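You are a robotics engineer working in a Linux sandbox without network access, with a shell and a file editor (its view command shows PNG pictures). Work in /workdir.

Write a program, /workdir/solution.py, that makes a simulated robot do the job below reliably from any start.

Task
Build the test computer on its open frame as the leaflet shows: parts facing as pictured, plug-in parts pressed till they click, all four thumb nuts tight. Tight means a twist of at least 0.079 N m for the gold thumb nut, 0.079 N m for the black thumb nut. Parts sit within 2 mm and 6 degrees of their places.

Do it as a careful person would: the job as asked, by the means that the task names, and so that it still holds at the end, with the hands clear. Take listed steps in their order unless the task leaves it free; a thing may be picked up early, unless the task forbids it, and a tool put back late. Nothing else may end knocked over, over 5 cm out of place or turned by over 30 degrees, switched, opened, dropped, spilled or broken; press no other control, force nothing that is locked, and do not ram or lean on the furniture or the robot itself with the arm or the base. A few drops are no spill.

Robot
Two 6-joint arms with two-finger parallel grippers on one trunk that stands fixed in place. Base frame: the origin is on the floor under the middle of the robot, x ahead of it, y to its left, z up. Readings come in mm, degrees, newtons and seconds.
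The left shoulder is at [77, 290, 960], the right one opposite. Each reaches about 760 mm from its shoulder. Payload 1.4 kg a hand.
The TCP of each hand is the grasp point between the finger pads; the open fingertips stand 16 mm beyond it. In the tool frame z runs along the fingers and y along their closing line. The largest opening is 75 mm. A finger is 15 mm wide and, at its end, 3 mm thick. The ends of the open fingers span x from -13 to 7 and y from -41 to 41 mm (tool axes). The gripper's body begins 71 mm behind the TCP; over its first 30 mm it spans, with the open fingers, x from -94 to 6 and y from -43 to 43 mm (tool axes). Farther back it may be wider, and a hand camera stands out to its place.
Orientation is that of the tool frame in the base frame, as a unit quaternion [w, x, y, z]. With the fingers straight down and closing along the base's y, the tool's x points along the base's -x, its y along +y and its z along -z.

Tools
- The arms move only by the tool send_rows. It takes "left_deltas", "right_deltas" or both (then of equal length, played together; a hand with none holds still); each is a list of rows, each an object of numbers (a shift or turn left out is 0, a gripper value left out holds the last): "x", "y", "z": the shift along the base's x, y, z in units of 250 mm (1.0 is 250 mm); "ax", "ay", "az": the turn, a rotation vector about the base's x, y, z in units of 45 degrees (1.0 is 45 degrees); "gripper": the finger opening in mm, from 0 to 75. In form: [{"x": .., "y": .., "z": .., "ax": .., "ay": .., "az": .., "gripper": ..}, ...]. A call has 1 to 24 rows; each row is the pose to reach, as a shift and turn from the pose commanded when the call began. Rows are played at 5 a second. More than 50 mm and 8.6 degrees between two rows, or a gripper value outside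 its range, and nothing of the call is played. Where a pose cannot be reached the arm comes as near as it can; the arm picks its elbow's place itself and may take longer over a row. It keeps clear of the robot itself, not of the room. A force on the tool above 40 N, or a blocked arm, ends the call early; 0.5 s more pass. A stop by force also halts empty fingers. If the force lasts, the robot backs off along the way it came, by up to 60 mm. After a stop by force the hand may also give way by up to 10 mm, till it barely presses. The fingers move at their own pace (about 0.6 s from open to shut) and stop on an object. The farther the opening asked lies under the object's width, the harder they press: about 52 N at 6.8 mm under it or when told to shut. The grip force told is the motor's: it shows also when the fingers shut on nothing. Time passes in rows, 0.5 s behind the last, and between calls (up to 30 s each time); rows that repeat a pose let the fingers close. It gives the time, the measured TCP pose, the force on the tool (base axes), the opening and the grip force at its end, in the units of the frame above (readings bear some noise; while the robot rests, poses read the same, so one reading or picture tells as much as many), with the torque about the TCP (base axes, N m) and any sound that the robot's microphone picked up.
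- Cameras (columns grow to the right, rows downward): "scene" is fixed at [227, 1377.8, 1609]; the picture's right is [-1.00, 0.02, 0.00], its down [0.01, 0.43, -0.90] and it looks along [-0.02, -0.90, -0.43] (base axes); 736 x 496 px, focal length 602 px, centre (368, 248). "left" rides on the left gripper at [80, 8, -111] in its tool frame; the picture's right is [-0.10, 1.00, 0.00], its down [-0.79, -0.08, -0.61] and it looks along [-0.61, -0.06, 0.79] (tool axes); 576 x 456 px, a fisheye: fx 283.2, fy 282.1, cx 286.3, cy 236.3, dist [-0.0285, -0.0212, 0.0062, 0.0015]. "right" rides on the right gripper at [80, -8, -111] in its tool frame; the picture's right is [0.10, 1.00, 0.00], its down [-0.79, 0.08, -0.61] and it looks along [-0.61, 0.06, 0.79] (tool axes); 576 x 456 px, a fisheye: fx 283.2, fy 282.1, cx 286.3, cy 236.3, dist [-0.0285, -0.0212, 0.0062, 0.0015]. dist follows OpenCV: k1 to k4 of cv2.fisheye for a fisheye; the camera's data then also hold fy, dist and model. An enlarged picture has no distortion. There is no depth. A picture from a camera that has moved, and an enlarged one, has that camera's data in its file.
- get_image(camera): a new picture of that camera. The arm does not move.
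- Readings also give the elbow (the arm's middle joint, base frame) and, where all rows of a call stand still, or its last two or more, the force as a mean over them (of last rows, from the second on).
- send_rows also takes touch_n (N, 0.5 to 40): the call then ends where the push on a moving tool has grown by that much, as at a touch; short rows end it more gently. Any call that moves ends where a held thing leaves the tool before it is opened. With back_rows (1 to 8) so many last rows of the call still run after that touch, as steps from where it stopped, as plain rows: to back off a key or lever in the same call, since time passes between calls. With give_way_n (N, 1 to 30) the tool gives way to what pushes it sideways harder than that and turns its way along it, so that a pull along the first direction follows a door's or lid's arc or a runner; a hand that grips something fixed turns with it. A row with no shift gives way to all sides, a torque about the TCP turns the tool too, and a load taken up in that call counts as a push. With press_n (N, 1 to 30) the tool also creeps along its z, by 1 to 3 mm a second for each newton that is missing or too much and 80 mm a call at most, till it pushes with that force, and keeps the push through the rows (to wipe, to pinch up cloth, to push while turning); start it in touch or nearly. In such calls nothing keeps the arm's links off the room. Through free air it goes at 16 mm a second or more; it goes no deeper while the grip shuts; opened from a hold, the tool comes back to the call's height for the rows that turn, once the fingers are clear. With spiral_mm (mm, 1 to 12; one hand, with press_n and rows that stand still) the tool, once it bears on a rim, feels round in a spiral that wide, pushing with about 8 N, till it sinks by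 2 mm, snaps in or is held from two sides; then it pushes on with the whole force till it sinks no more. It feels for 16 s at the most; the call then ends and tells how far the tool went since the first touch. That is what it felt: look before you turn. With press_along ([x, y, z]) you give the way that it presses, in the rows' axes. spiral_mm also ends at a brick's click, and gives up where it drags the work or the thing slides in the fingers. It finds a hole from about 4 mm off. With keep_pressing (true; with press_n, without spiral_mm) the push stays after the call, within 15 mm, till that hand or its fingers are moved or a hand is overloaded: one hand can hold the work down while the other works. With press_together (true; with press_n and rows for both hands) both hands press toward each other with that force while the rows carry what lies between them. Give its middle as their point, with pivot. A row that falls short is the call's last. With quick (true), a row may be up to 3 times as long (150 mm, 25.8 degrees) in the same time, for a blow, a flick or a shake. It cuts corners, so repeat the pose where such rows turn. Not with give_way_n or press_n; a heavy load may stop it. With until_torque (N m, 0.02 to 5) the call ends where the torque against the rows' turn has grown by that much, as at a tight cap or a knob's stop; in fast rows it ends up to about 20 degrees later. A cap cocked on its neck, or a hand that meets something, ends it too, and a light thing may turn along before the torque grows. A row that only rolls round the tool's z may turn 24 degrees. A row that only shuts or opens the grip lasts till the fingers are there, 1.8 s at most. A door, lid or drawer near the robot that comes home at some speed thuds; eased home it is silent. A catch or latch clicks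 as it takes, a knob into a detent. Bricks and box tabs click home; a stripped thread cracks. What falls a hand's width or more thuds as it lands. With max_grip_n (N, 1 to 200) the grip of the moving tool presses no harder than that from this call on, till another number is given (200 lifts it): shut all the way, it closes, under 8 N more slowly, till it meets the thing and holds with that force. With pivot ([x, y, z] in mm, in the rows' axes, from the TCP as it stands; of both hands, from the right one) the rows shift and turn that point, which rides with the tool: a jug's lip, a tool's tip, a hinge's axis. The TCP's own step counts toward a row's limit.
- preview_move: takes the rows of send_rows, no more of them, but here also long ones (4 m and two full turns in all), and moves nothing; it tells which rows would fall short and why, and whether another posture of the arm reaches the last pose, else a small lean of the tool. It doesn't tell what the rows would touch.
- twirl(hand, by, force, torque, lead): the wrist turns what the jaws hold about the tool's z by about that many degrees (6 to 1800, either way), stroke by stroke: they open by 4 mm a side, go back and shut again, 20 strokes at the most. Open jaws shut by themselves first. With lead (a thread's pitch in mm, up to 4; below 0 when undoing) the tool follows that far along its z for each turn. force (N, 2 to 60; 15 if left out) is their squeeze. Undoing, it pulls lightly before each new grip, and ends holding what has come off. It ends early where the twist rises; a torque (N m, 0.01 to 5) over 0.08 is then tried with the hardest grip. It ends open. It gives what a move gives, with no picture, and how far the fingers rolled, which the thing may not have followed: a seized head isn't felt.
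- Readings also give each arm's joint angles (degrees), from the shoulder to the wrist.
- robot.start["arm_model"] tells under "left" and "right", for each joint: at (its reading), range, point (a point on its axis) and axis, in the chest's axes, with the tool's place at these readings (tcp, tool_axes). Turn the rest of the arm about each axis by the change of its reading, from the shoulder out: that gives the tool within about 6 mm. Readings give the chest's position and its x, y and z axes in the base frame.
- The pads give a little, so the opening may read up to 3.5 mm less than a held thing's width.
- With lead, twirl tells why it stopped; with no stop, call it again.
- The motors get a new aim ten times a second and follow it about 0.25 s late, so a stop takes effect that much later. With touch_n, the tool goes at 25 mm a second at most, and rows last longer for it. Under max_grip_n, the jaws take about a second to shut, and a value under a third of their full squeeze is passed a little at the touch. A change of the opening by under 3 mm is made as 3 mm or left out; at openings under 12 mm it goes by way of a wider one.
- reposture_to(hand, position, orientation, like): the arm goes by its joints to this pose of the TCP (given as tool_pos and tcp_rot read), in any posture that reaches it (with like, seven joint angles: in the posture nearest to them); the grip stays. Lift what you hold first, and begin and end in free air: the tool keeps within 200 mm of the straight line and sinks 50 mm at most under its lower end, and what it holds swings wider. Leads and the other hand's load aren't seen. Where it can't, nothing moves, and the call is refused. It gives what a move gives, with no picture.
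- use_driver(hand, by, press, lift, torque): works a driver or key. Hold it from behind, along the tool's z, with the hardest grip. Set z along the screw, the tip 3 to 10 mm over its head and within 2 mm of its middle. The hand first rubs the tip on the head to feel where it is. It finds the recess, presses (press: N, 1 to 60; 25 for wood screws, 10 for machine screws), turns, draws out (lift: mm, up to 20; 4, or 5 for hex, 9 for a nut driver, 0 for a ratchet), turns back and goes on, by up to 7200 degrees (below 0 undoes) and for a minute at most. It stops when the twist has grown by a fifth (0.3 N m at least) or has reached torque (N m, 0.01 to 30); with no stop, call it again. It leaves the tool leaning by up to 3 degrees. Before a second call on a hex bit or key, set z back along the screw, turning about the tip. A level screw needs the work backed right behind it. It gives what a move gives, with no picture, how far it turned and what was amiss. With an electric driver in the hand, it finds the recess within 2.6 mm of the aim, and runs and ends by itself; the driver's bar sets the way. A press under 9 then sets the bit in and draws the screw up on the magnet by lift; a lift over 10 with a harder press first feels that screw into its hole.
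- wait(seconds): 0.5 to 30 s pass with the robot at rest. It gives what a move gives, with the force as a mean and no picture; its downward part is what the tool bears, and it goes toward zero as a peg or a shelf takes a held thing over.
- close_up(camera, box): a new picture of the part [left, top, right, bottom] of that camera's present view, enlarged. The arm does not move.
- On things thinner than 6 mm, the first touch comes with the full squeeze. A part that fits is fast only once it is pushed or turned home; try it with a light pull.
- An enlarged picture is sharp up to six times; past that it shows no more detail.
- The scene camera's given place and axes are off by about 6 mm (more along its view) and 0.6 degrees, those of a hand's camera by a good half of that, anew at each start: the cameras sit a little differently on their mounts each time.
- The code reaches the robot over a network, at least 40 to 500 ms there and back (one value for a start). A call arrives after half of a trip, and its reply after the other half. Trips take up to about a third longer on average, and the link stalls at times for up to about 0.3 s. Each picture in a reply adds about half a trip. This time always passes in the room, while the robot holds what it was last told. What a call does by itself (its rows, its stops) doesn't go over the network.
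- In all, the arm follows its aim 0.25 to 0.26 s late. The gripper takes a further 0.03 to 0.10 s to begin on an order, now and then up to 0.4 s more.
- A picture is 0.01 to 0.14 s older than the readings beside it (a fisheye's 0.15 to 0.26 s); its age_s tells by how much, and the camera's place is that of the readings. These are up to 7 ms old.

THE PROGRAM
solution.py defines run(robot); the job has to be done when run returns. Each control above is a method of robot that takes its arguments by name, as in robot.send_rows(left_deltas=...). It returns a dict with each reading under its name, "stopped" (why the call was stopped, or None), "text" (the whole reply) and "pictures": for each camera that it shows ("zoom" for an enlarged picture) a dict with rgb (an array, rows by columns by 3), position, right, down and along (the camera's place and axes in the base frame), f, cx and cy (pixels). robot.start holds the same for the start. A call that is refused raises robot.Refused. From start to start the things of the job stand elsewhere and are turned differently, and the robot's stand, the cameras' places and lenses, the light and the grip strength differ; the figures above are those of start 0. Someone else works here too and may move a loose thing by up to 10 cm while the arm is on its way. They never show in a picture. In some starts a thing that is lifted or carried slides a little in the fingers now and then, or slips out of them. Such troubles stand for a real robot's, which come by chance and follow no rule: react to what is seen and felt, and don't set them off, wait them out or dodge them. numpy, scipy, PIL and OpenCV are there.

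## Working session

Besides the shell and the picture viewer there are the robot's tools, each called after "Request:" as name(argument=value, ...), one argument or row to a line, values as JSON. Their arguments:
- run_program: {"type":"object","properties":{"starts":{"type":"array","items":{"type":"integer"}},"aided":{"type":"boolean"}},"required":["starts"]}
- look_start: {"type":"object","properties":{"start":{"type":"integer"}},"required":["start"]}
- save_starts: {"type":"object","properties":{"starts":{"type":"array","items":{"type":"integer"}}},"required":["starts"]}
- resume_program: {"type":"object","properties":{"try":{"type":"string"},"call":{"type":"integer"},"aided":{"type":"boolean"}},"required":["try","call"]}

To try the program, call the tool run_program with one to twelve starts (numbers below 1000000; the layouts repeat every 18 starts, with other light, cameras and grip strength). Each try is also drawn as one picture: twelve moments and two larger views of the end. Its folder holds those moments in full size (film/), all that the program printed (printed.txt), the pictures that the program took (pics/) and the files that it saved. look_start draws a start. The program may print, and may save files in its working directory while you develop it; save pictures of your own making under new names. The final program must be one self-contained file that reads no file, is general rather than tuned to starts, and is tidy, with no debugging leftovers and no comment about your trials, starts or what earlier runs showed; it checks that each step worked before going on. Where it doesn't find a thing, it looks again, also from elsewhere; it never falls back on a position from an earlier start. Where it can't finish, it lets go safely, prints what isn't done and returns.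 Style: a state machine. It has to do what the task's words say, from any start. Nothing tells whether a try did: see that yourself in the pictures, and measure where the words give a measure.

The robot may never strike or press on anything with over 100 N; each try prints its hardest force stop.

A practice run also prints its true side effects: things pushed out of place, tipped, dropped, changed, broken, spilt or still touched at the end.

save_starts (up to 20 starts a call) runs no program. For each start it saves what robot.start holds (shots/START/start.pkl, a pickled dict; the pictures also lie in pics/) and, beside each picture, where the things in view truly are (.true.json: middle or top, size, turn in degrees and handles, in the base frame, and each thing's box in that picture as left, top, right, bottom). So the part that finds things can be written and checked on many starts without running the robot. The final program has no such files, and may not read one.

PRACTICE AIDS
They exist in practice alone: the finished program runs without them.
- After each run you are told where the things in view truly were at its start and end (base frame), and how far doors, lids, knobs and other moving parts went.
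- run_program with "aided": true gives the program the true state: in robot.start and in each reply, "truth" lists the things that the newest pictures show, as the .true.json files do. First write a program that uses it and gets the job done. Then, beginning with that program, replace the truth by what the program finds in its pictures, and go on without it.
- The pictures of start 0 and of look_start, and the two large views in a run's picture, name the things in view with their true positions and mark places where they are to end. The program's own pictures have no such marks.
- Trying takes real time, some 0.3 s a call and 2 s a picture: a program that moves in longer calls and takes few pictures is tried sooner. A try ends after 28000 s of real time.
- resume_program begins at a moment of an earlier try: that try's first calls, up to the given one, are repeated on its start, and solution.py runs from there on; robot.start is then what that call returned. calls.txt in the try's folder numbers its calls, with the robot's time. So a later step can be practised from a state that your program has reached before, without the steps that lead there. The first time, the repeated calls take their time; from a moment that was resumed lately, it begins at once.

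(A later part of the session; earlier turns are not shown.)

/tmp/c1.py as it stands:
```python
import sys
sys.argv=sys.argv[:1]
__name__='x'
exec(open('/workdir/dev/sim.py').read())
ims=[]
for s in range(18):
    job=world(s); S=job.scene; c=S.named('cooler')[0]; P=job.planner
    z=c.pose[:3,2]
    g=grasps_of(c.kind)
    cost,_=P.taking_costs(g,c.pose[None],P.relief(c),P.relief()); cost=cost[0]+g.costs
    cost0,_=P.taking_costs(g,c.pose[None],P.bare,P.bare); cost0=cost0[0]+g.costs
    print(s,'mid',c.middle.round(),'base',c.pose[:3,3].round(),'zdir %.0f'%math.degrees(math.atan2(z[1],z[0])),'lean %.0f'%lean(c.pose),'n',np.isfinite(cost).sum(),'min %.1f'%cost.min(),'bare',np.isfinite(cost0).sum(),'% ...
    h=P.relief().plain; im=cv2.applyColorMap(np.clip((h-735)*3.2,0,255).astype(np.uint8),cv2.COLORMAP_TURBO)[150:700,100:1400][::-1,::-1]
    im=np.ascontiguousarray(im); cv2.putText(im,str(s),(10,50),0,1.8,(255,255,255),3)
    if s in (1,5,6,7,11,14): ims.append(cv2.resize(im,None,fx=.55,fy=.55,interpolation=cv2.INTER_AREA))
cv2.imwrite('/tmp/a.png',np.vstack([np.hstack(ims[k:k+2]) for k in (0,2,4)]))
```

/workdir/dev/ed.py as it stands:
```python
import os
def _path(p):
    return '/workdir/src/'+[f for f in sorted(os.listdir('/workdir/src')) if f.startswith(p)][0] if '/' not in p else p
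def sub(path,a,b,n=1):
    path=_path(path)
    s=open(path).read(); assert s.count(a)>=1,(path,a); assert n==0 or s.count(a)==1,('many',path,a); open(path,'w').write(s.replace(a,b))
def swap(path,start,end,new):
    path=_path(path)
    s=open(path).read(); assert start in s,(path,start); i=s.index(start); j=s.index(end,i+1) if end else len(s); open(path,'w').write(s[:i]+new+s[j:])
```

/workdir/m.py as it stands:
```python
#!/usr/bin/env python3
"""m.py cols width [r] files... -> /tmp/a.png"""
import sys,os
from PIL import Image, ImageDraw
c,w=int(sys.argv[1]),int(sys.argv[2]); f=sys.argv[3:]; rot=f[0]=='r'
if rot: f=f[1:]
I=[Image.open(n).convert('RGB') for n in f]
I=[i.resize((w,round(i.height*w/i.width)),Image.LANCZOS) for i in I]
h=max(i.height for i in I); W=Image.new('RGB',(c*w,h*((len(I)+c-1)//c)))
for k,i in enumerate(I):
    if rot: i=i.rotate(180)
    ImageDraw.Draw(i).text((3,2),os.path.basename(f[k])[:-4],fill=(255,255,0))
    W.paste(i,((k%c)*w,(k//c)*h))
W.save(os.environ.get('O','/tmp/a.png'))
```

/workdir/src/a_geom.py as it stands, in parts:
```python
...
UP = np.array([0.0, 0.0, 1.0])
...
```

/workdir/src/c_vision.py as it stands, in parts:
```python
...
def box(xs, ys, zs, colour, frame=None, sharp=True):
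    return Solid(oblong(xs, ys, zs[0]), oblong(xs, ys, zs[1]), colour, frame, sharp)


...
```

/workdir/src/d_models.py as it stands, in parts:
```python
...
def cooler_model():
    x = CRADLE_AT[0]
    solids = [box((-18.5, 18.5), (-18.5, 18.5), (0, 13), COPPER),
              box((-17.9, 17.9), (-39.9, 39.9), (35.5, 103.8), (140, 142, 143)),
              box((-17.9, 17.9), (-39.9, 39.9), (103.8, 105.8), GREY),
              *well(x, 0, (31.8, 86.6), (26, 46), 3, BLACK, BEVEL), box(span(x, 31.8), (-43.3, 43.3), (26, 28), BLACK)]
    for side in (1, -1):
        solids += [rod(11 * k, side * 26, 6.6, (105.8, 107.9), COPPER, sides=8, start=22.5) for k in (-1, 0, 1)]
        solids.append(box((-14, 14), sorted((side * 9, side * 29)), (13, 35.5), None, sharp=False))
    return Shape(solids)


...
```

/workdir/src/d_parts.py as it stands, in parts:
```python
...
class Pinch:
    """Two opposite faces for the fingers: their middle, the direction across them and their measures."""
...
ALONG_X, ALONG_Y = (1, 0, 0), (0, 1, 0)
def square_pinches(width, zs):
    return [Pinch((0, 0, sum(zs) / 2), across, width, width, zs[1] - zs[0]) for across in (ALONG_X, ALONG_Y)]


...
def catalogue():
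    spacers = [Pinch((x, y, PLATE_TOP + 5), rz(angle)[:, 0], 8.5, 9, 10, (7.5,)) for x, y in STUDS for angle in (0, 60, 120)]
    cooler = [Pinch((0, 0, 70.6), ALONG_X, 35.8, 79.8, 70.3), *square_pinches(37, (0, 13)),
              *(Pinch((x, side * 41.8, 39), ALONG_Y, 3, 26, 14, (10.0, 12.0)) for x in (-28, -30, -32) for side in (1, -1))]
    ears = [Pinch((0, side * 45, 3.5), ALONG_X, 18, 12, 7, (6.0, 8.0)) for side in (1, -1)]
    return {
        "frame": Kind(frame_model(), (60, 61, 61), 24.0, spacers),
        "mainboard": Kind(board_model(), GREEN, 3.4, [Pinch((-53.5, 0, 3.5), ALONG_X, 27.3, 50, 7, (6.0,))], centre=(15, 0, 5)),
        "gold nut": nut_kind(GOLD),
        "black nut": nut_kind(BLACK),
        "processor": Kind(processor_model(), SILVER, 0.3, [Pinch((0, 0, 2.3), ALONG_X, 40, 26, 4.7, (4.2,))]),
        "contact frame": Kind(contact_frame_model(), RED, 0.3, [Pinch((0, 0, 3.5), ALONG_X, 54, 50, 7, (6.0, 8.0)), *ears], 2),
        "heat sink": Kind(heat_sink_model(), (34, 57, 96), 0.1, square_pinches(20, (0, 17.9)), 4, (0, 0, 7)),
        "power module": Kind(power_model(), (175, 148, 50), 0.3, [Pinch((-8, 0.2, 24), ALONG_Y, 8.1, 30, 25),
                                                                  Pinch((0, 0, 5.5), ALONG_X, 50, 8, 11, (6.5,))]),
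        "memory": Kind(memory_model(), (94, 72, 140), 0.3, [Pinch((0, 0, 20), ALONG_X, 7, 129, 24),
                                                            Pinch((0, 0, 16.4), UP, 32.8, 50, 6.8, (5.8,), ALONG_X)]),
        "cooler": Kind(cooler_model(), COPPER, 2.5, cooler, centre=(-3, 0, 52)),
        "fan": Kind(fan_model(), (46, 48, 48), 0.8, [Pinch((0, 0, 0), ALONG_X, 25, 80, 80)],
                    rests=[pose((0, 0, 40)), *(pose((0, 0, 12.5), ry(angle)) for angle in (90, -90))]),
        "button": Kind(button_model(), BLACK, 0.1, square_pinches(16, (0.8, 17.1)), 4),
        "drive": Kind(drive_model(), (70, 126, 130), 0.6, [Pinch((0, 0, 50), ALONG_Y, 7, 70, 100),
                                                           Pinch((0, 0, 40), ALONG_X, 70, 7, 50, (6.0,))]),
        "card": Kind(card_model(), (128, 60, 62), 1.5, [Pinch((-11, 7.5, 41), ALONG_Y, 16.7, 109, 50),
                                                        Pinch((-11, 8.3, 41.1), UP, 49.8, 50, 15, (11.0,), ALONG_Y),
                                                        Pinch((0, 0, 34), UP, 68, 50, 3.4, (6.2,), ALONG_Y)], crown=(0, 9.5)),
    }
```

View /tmp/a.png

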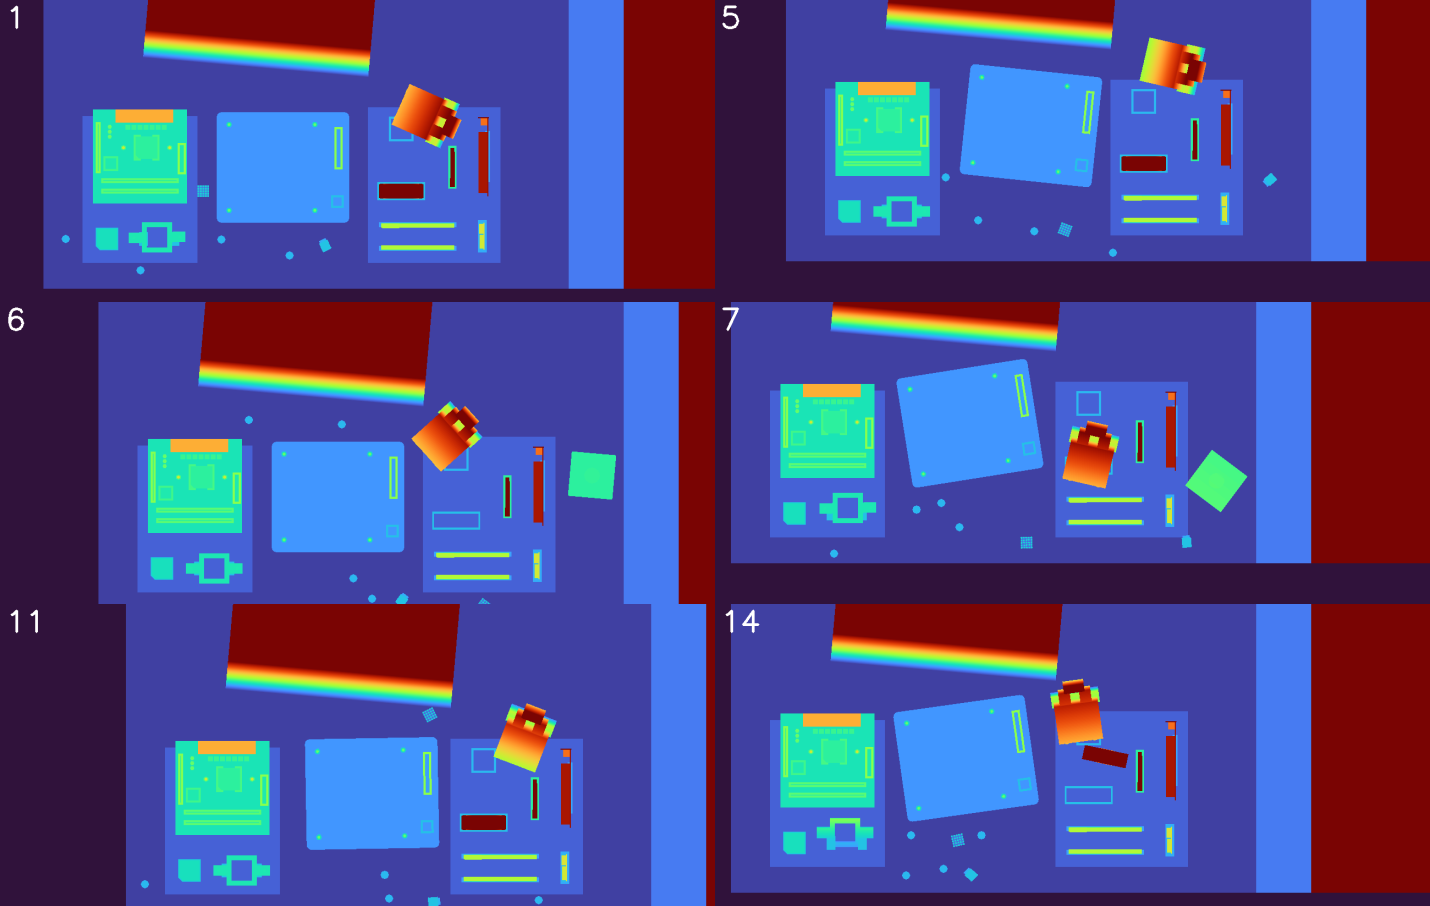

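```bash
cd /workdir && grep -h " cooler " runs/047_start24/printed.txt | grep "meas\|iden" | cut -c1-120 | head -30; echo; grep -h " cooler " runs/045_start22/printed.txt | grep "meas\|iden" | cut -c1-120 | head -20; cat dev/ck.py | head -40
```

```text
026 meas cooler        BAD q0.19 s0.11 c0.33 n448 su0.5 tw[ 0.3  0.4  0.2 -0.2 -0.  -0.1] @[ 553.8 -181.1  744.2]
029 iden cooler        ok  q0.71 s0.69 c0.73 n366 su2.5 tw[ 5.2  3.7  5.3  4.1  9.3 -7.3] @[ 633.3 -204.6  803.7]
069 meas cooler        ok  q0.69 s0.71 c0.67 n379 su1.1 tw[ 0.2 -1.7 -1.1 -0.3 -0.1 -0. ] @[ 633.5 -206.1  802.7]
070 meas cooler        ok  q0.71 s0.74 c0.68 n370 su6.4 tw[-10.7 -23.   -1.7  -7.8  -3.4  -5.7] @[ 626.6 -193.7  807.9]
071 meas cooler        ok  q0.72 s0.76 c0.69 n372 su1.6 tw[ 1.  -1.5 -1.5 -0.3 -0.  -0.2] @[ 628.2 -193.9  807.7]
072 meas cooler        ok  q0.71 s0.73 c0.68 n376 su2.9 tw[-10.5 -11.4  -2.9   1.1  -1.5   7.8] @[ 629.8 -174.2  806.3]
073 meas cooler        ok  q0.69 s0.71 c0.67 n387 su2.1 tw[ 0.8 -2.  -0.1  0.  -0.1 -0.1] @[ 631.9 -175.7  808.2]
074 meas cooler        BAD q0.18 s0.18 c0.18 n341 su5.9 tw[23.3 -3.3  3.1 -0.6  0.3 49.2] @[679.  -43.2 811.4]
076 iden cooler        ok  q0.62 s0.59 c0.65 n304 su2.4 tw[  8.    5.7  -6.5   1.6   2.5 -15.1] @[ 629.5 -176.5  797.1]
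077 meas cooler        ok  q0.59 s0.52 c0.67 n342 su2.3 tw[ 5.2  1.1  3.4 -0.2 -0.7  0.5] @[ 634.8 -175.1  801.9]
078 meas cooler        ok  q0.67 s0.68 c0.65 n366 su3.8 tw[-10.2 -17.5   3.7  -1.6  -1.5  13.9] @[ 634.  -129.4  803.3]
079 meas cooler        ok  q0.69 s0.74 c0.65 n340 su1.4 tw[ 1.  -1.3  0.6  0.1 -0.2 -0.2] @[ 633.7 -130.7  801.2]
080 meas cooler        BAD q0.46 s0.44 c0.47 n333 su5.8 tw[  9.2 -44.7  -1.8   1.2  -0.8   7.6] @[645.8 -92.7 798.9]
082 iden cooler        ok  q0.73 s0.76 c0.71 n274 su0.9 tw[-1.5 -0.3 -2.1 -0.1  0.5 -5.7] @[ 639.8 -104.1  803.3]
083 meas cooler        ok  q0.70 s0.69 c0.70 n353 su0.8 tw[ 0.2  1.8  0.7  0.3 -0.   0.8] @[ 640.3 -102.   804.3]
084 meas cooler        BAD q0.28 s0.16 c0.49 n362 su5.0 tw[33.8 16.2  4.9  0.5 -1.   8.9] @[ 616.6 -111.9  809.1]
085 iden cooler        ok  q0.69 s0.68 c0.71 n382 su2.4 tw[-6.9 -0.2 -2.5 -0.2  1.1 18.8] @[ 637.  -104.8  802.7]
086 meas cooler        ok  q0.71 s0.70 c0.73 n365 su1.7 tw[ 2.5  3.3  0.7  0.7 -0.6  0.9] @[ 639.6 -101.7  804.2]
087 meas cooler        BAD q0.37 s0.25 c0.54 n358 su4.8 tw[35.8 14.   2.8  0.5  0.1  9.5] @[ 624.7 -113.6  805.9]
088 iden cooler        ok  q0.73 s0.69 c0.77 n345 su3.4 tw[19.  -0.6 -0.7  0.6  0.4 -3. ] @[ 635.9 -106.9  804.5]
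089 meas cooler        ok  q0.70 s0.69 c0.70 n353 su0.6 tw[ 0.1  0.6 -0.2 -0.2  0.   0.3] @[ 636.2 -105.9  804.5]
090 meas cooler        BAD q0.36 s0.20 c0.63 n379 su5.7 tw[41.3 14.6  4.8  0.5  0.   8.2] @[ 619.5 -114.4  809.3]
093 iden cooler        ok  q0.65 s0.66 c0.65 n369 su3.4 tw[-4.5 -8.2 -3.5  0.7  0.8 29.2] @[ 633.2 -108.8  801.5]
094 meas cooler        ok  q0.70 s0.69 c0.72 n365 su1.4 tw[ 2.   1.9  1.7 -0.1 -0.5  0.7] @[ 635.4 -106.7  804.4]
095 meas cooler        BAD q0.42 s0.28 c0.61 n310 su6.0 tw[46.2 13.2  3.7  0.9 -1.2  7.8] @[ 623.7 -116.6  806.6]
096 iden cooler        ok  q0.70 s0.70 c0.69 n401 su1.7 tw[10.  -1.3 -0.7  0.1  0.4  2.4] @[ 633.4 -109.2  804.7]
097 meas cooler        ok  q0.70 s0.69 c0.70 n365 su0.8 tw[-0.4 -1.2 -0.6  0.   0.   0.1] @[ 633.  -110.4  804.2]
098 meas cooler        BAD q0.43 s0.31 c0.61 n321 su5.9 tw[44.6 12.5  4.2  0.3  0.6  6. ] @[ 622.6 -117.6  808.5]
102 iden cooler        ok  q0.73 s0.72 c0.73 n356 su1.4 tw[ 7.3 -1.5 -1.8  0.3  0.5 -2.8] @[ 632.1 -110.6  803.5]
103 meas cooler        ok  q0.71 s0.70 c0.71 n353 su1.4 tw[-0.4 -2.3  0.5 -0.2  0.1 -0.1] @[ 631.8 -112.8  804.2]

029 meas cooler        BAD q0.13 s0.10 c0.16 n555 su1.0 tw[-3.3 -1.1 -1.2  0.   0.3 -0.3] @[ 548.2 -179.9  742.7]
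031 iden cooler        ok  q0.71 s0.72 c0.70 n468 su3.9 tw[-3.3 12.9  3.4  3.5 -0.4 29. ] @[ 495.2 -400.   809. ]
187 meas cooler        ok  q0.64 s0.64 c0.65 n471 su1.7 tw[-1.4  0.2 -2.3  0.  -0.1  0.2] @[ 494.7 -399.   805.2]
188 meas cooler        ok  q0.51 s0.45 c0.58 n382 su2.7 tw[ 0.6 -1.4  1.3 -0.1 -0.3 -0.1] @[ 495.6 -400.3  807.3]
189 meas cooler        ok  q0.75 s0.74 c0.76 n312 su0.5 tw[-0.3 -0.1  0.3  0.2 -0.3  0.3] @[435.8 -71.1 948.9]
190 meas cooler        ok  q0.82 s0.84 c0.80 n293 su1.7 tw[-0.6 -1.8 -3.8 -0.5  0.6 -1. ] @[434.1 -72.9 945.6]
191 meas cooler        ok  q0.73 s0.79 c0.67 n253 su1.5 tw[-0.9 -0.2 -0.4  0.   0.  -0.1] @[434. -73. 946.]
193 meas cooler        ok  q0.65 s0.69 c0.61 n262 su0.4 tw[-0.1 -0.1  0.4 -0.2  0.1 -0.1] @[450.1  62.4 792.7]
197 meas cooler        ok  q0.57 s0.54 c0.61 n268 su1.5 tw[ 0.2  0.5 -0.1 -0.1  0.1 -0.7] @[448.6  63.  771.4]
199 meas cooler        ok  q0.65 s0.64 c0.66 n535 su1.3 tw[-0.3 -0.   0.1  0.1  0.2 -0.1] @[448.2  62.9 771.5]
201 meas cooler        ok  q0.65 s0.63 c0.68 n534 su1.0 tw[-0.1 -0.   0.4  0.2  0.2 -0.6] @[448.2  62.6 770.3]
# offline checkpoint loading: exec(open('dev/ck.py').read()); job=ck('037',171)
import glob,sys,pickle
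exec(''.join(open(f).read() for f in sorted(glob.glob('/workdir/src/*.py'))))
exec(open('/workdir/dev/trace.py').read()); exec(open('/workdir/dev/harness.py').read()); TR['dir']='/tmp'
class _R: start={}; Refused=type('Refused',(Exception,),{})
def ck(run,call): return restore(_R(),run,call)[1]
exec(open('/workdir/dev/tools.py').read())
import json
def loadpic(run,name):
    d=json.load(open('/workdir/runs/%s/pics/%s.json'%(run,name))); d['rgb']=np.array(Image.open('/workdir/runs/%s/pics/%s.png'%(run,name)).convert('RGB')); return d
def pics(run): return sorted((os.path.basename(f)[:-5] for f in glob.glob('/workdir/runs/%s/pics/*.json'%run) if 'true' not in f),key=lambda n:int(n.split('_')[0]))
```

```bash
cd /workdir && ./m.py 3 480 runs/047_start24/m0{70,82,85}.jpg runs/045_start22/m{187,188,190}.jpg
```

```text
(no output)
```

View /tmp/a.png

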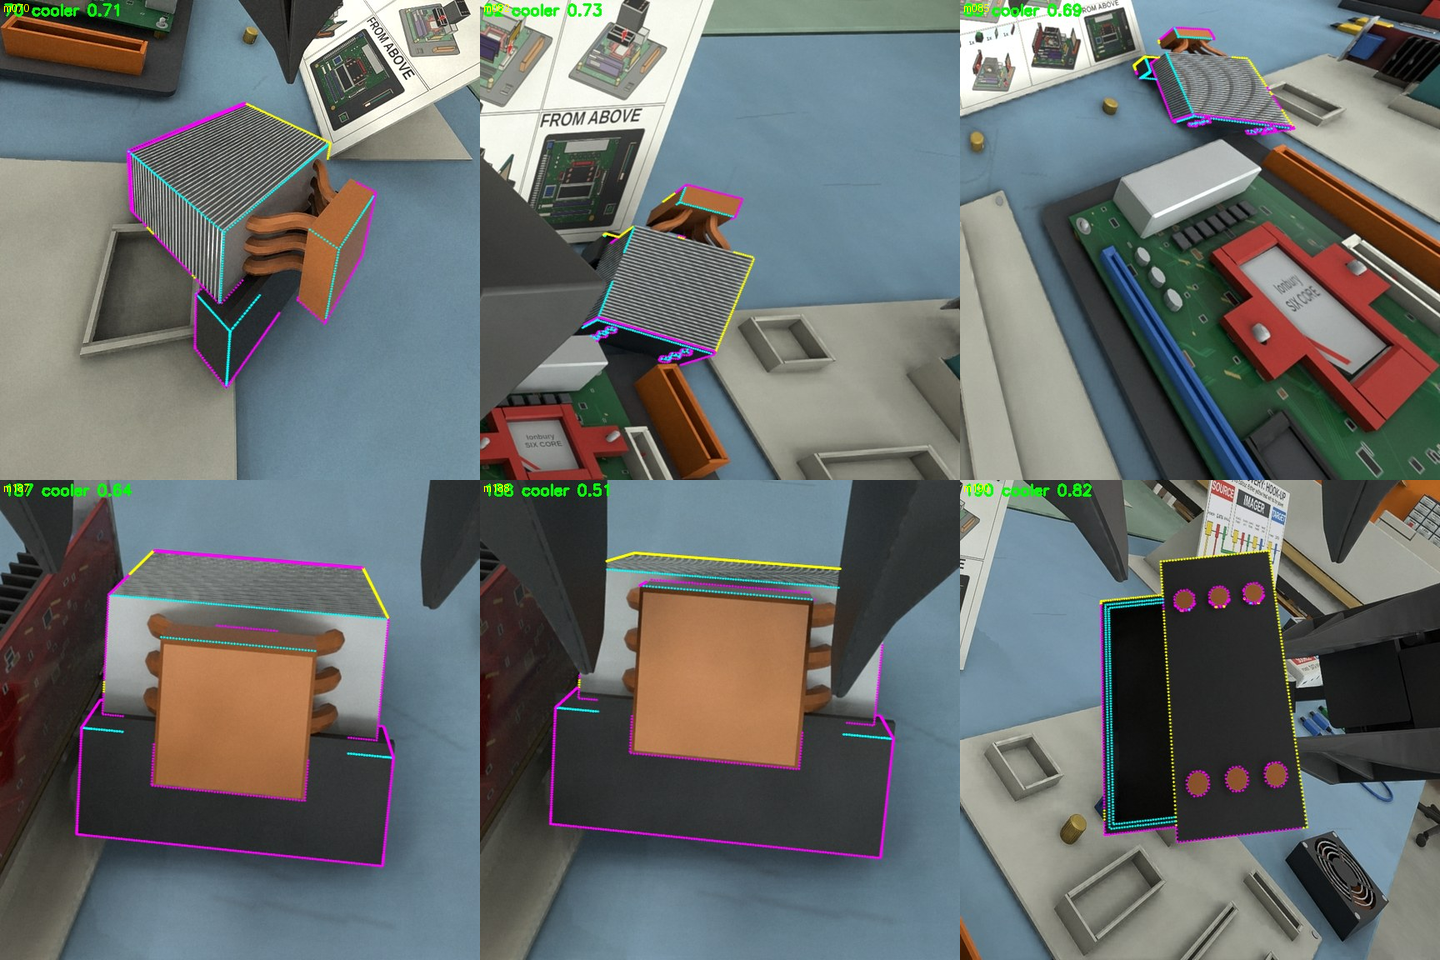

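```bash
cd /workdir && cat > /tmp/e3.py <<'EOF'
exec(open('dev/ed.py').read())
sub('/workdir/src/d_models.py','''        solids.append(box((-14, 14), sorted((side * 9, side * 29)), (13, 35.5), None, sharp=False))
''','''        solids += [box((-14.3, 14.3), sorted(side * np.array(ys)), zs, None, sharp=False)
                   for ys, zs in (((8.5, 19), (13, 20)), ((12, 27), (20, 27)), ((19, 29.5), (27, 35.5)))]
''')
sub('/workdir/src/d_parts.py','''    cooler = [Pinch((0, 0, 70.6), ALONG_X, 35.8, 79.8, 70.3), *square_pinches(37, (0, 13)),
''','''    cooler = [Pinch((0, 0, 70.6), ALONG_X, 35.8, 79.8, 70.3), *square_pinches(37, (0, 13)),
              *(Pinch((0, y, 70.6), UP, 70.3, 50, 35.8, (9.0, 13.0), ALONG_X) for y in (-6, 0, 6)),
''')
EOF
python3 /tmp/e3.py; export OMP_NUM_THREADS=1; sed -i 's/^cv2.imwrite.*//' /tmp/c1.py; python3 /tmp/c1.py; (python3 dev/sim.py 1 6 11 & python3 dev/sim.py 5 14; wait); for s in 1 5 6 11 14; do head -1 /tmp/sim$s.txt; grep "cooler" /tmp/sim$s.txt; done
```

```text
0 mid [ 721. -120.  767.] base [ 681. -113.  806.] zdir -10 lean 118 n 16 min 6.3 bare 41 5.8
  (missing black nut )
1 mid [ 635. -134.  774.] base [ 617. -176.  806.] zdir 66 lean 109 n 0 min inf bare 18 4.3
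2 mid [ 479. -462.  767.] base [ 519. -461.  806.] zdir -178 lean 118 n 39 min 1.8 bare 39 1.8
3 mid [ 547. -328.  767.] base [ 534. -290.  806.] zdir -71 lean 118 n 32 min 2.6 bare 42 2.6
4 mid [ 548. -393.  769.] base [ 508. -398.  808.] zdir 8 lean 118 n 23 min 2.5 bare 32 2.5
5 mid [ 728. -192.  770.] base [ 719. -231.  810.] zdir 77 lean 119 n 0 min inf bare 7 7.4
6 mid [ 611. -170.  773.] base [ 642. -204.  805.] zdir 132 lean 109 n 11 min 2.6 bare 13 2.6
7 mid [578. -35. 774.] base [623. -45. 806.] zdir 167 lean 108 n 33 min 2.3 bare 33 2.3
8 mid [ 450. -472.  767.] base [ 489. -463.  806.] zdir -167 lean 118 n 32 min 1.9 bare 32 1.9
9 mid [ 706. -131.  770.] base [ 677. -106.  811.] zdir -40 lean 121 n 18 min 6.7 bare 21 6.7
10 mid [ 577. -316.  767.] base [ 567. -277.  806.] zdir -75 lean 118 n 15 min 3.5 bare 31 3.5
11 mid [ 615. -308.  768.] base [ 655. -323.  805.] zdir 159 lean 115 n 16 min 1.9 bare 35 1.9
12 mid [ 680. -224.  770.] base [ 667. -188.  811.] zdir -69 lean 121 n 2 min 11.0 bare 8 7.1
13 mid [ 696. -298.  767.] base [ 695. -338.  806.] zdir 88 lean 118 n 3 min 7.8 bare 6 4.5
14 mid [658.  -8. 771.] base [706.  -1. 800.] zdir -172 lean 105 n 2 min 8.2 bare 2 6.4
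15 mid [ 599. -180.  798.] base [ 615. -180.  744.] zdir 0 lean 0 n 4 min 4.5 bare 8 4.5
16 mid [ 649. -130.  798.] base [ 665. -130.  744.] zdir 0 lean 0 n 4 min 5.5 bare 8 4.6
17 mid [ 594. -146.  774.] base [ 576. -104.  806.] zdir -66 lean 109 n 28 min 4.0 bare 36 3.2
  (missing black nut )
L1 60s frame@[430. 148.]
  drag cooler [25. -1.] o0 r45/69 
  cooler(26): pick w37 r41/33 over r76/135 -> w36 l72/74 SEAT l-15/93 gap7 26N prod l0/76o0=38N 
L5 84s frame@[484. 101.]
  drag cooler [ 27. -18.] o0 r-45/58 
  drag cooler [ 15. -45.] o0 r55/66 
  drag cooler [ -5. -90.] o0 r55/61 
  cooler(25): pick w37 r76/58 over r-43/87 -> w36 l77/133 SEAT l0/51 gap7 32N prod l0/59o0=28N [choose 8s] 
L6 65s frame@[454.  63.]
  cooler(19): pick w70 r24/58 over r-40/85 -> w36 l-51/70 SEAT l0/74 gap7 25N prod l10/52o30=32N 
L11 28s frame@[451.   9.]
  cooler(21): pick w70 r29/90 over r62/125 -> w36 l56/68 SEAT l-15/79 gap7 18N prod l20/52o0=27N 
L14 62s frame@[439. 184.]
  cooler(32): pick w70 l47/44 down@630,255 l40 l63/97 
  cooler(9): pick w36 l48/52 SEAT l30/96 gap7 27N prod l0/77o0=39N 
```

```bash
cd /workdir && grep -E "^coax|^dragged" runs/047_start24/printed.txt | cut -c1-150 | head -24; grep -E "^coax|^dragged" runs/045_start22/printed.txt | cut -c1-150 | head
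```

```text
coax cooler drag right -40.1 0.0 [ 9.25 32.09  0.  ] [ 642.59 -172.55  803.51]
dragged [ 9.25 32.09  0.  ] [ -1.84  48.41 -16.77] [-0.8 -0.4  1.3]
coax cooler drag right -37.03 0.0 [ 9.89 26.56  0.  ] [ 637.24 -165.99  808.96]
dragged [ 9.89 26.56  0.  ] [11.46 26.52 -2.94] [-1.  -2.1  3.9]
coax cooler drag right -50.78 0.0 [ 13.98 100.77   0.  ] [645.07 -72.85 808.35]
dragged [ 13.98 100.77   0.  ] [-18.08 107.56 -39.98] [-1.4 -1.2 -0.7]
coax cooler drag right -45.14 0.0 [ 9.   55.91  0.  ] [ 638.82 -120.64  798.03]
dragged [ 9.   55.91  0.  ] [ 6.47 51.15 -1.96] [-1.5 -4.1  5.8]
coax cooler drag right -48.52 0.0 [ 1.51 77.36  0.  ] [634.43 -51.85 800.56]
dragged [ 1.51 77.36  0.  ] [-18.54  82.05 -21.27] [-1.8 -1.   2.6]
coax cooler drag right -47.29 0.0 [-58.9  -29.31   0.  ] [ 581.   -133.41  803.7 ]
dragged [-58.9  -29.31   0.  ] [-106.88  -50.15  -45.91] [ 0.  -0.8  0. ]
coax cooler drag right -46.2 0.0 [-51.07 -28.38   0.  ] [ 586.19 -133.41  803.41]
dragged [-51.07 -28.38   0.  ] [-95.74 -47.66 -45.47] [0.7 0.7 0.3]
coax cooler drag right -47.48 0.0 [-60.11 -27.09   0.  ] [ 575.87 -133.96  804.66]
dragged [-60.11 -27.09   0.  ] [-109.11  -42.97  -45.23] [ 1.3 -0.4  0.4]
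coax cooler drag right -47.06 0.0 [-57.55 -25.06   0.  ] [ 576.01 -134.18  802.36]
dragged [-57.55 -25.06   0.  ] [-105.21  -46.58  -44.8 ] [ 1.6  0.5 -1.4]
coax cooler drag right -47.03 0.0 [-57.6  -24.57   0.  ] [ 575.82 -133.78  804.79]
dragged [-57.6  -24.57   0.  ] [-106.52  -42.53  -45.33] [ 1.   1.  -0.3]
coax cooler drag right -47.49 0.0 [-61.16 -23.1    0.  ] [ 570.93 -133.76  803.66]
dragged [-61.16 -23.1    0.  ] [-110.57  -40.49  -44.98] [ 2.3 -0.1 -0.3]
coax cooler drag right -48.11 0.0 [-65.3  -22.67   0.  ] [ 571.36 -133.45  806.  ]
dragged [-65.3  -22.67   0.  ] [-111.96  -39.89  -45.09] [1.  0.3 0.2]
coax fan drag right -46.19 54.0 [13.61 27.94  0.  ] [ 333.8  -406.49  752.33]
dragged [13.61 27.94  0.  ] [13.06 34.34  0.16] [-1.  -0.4  5.8]
coax fan tip_up right 6.84 0.0 None [ 333.8  -358.49  744.  ]
```

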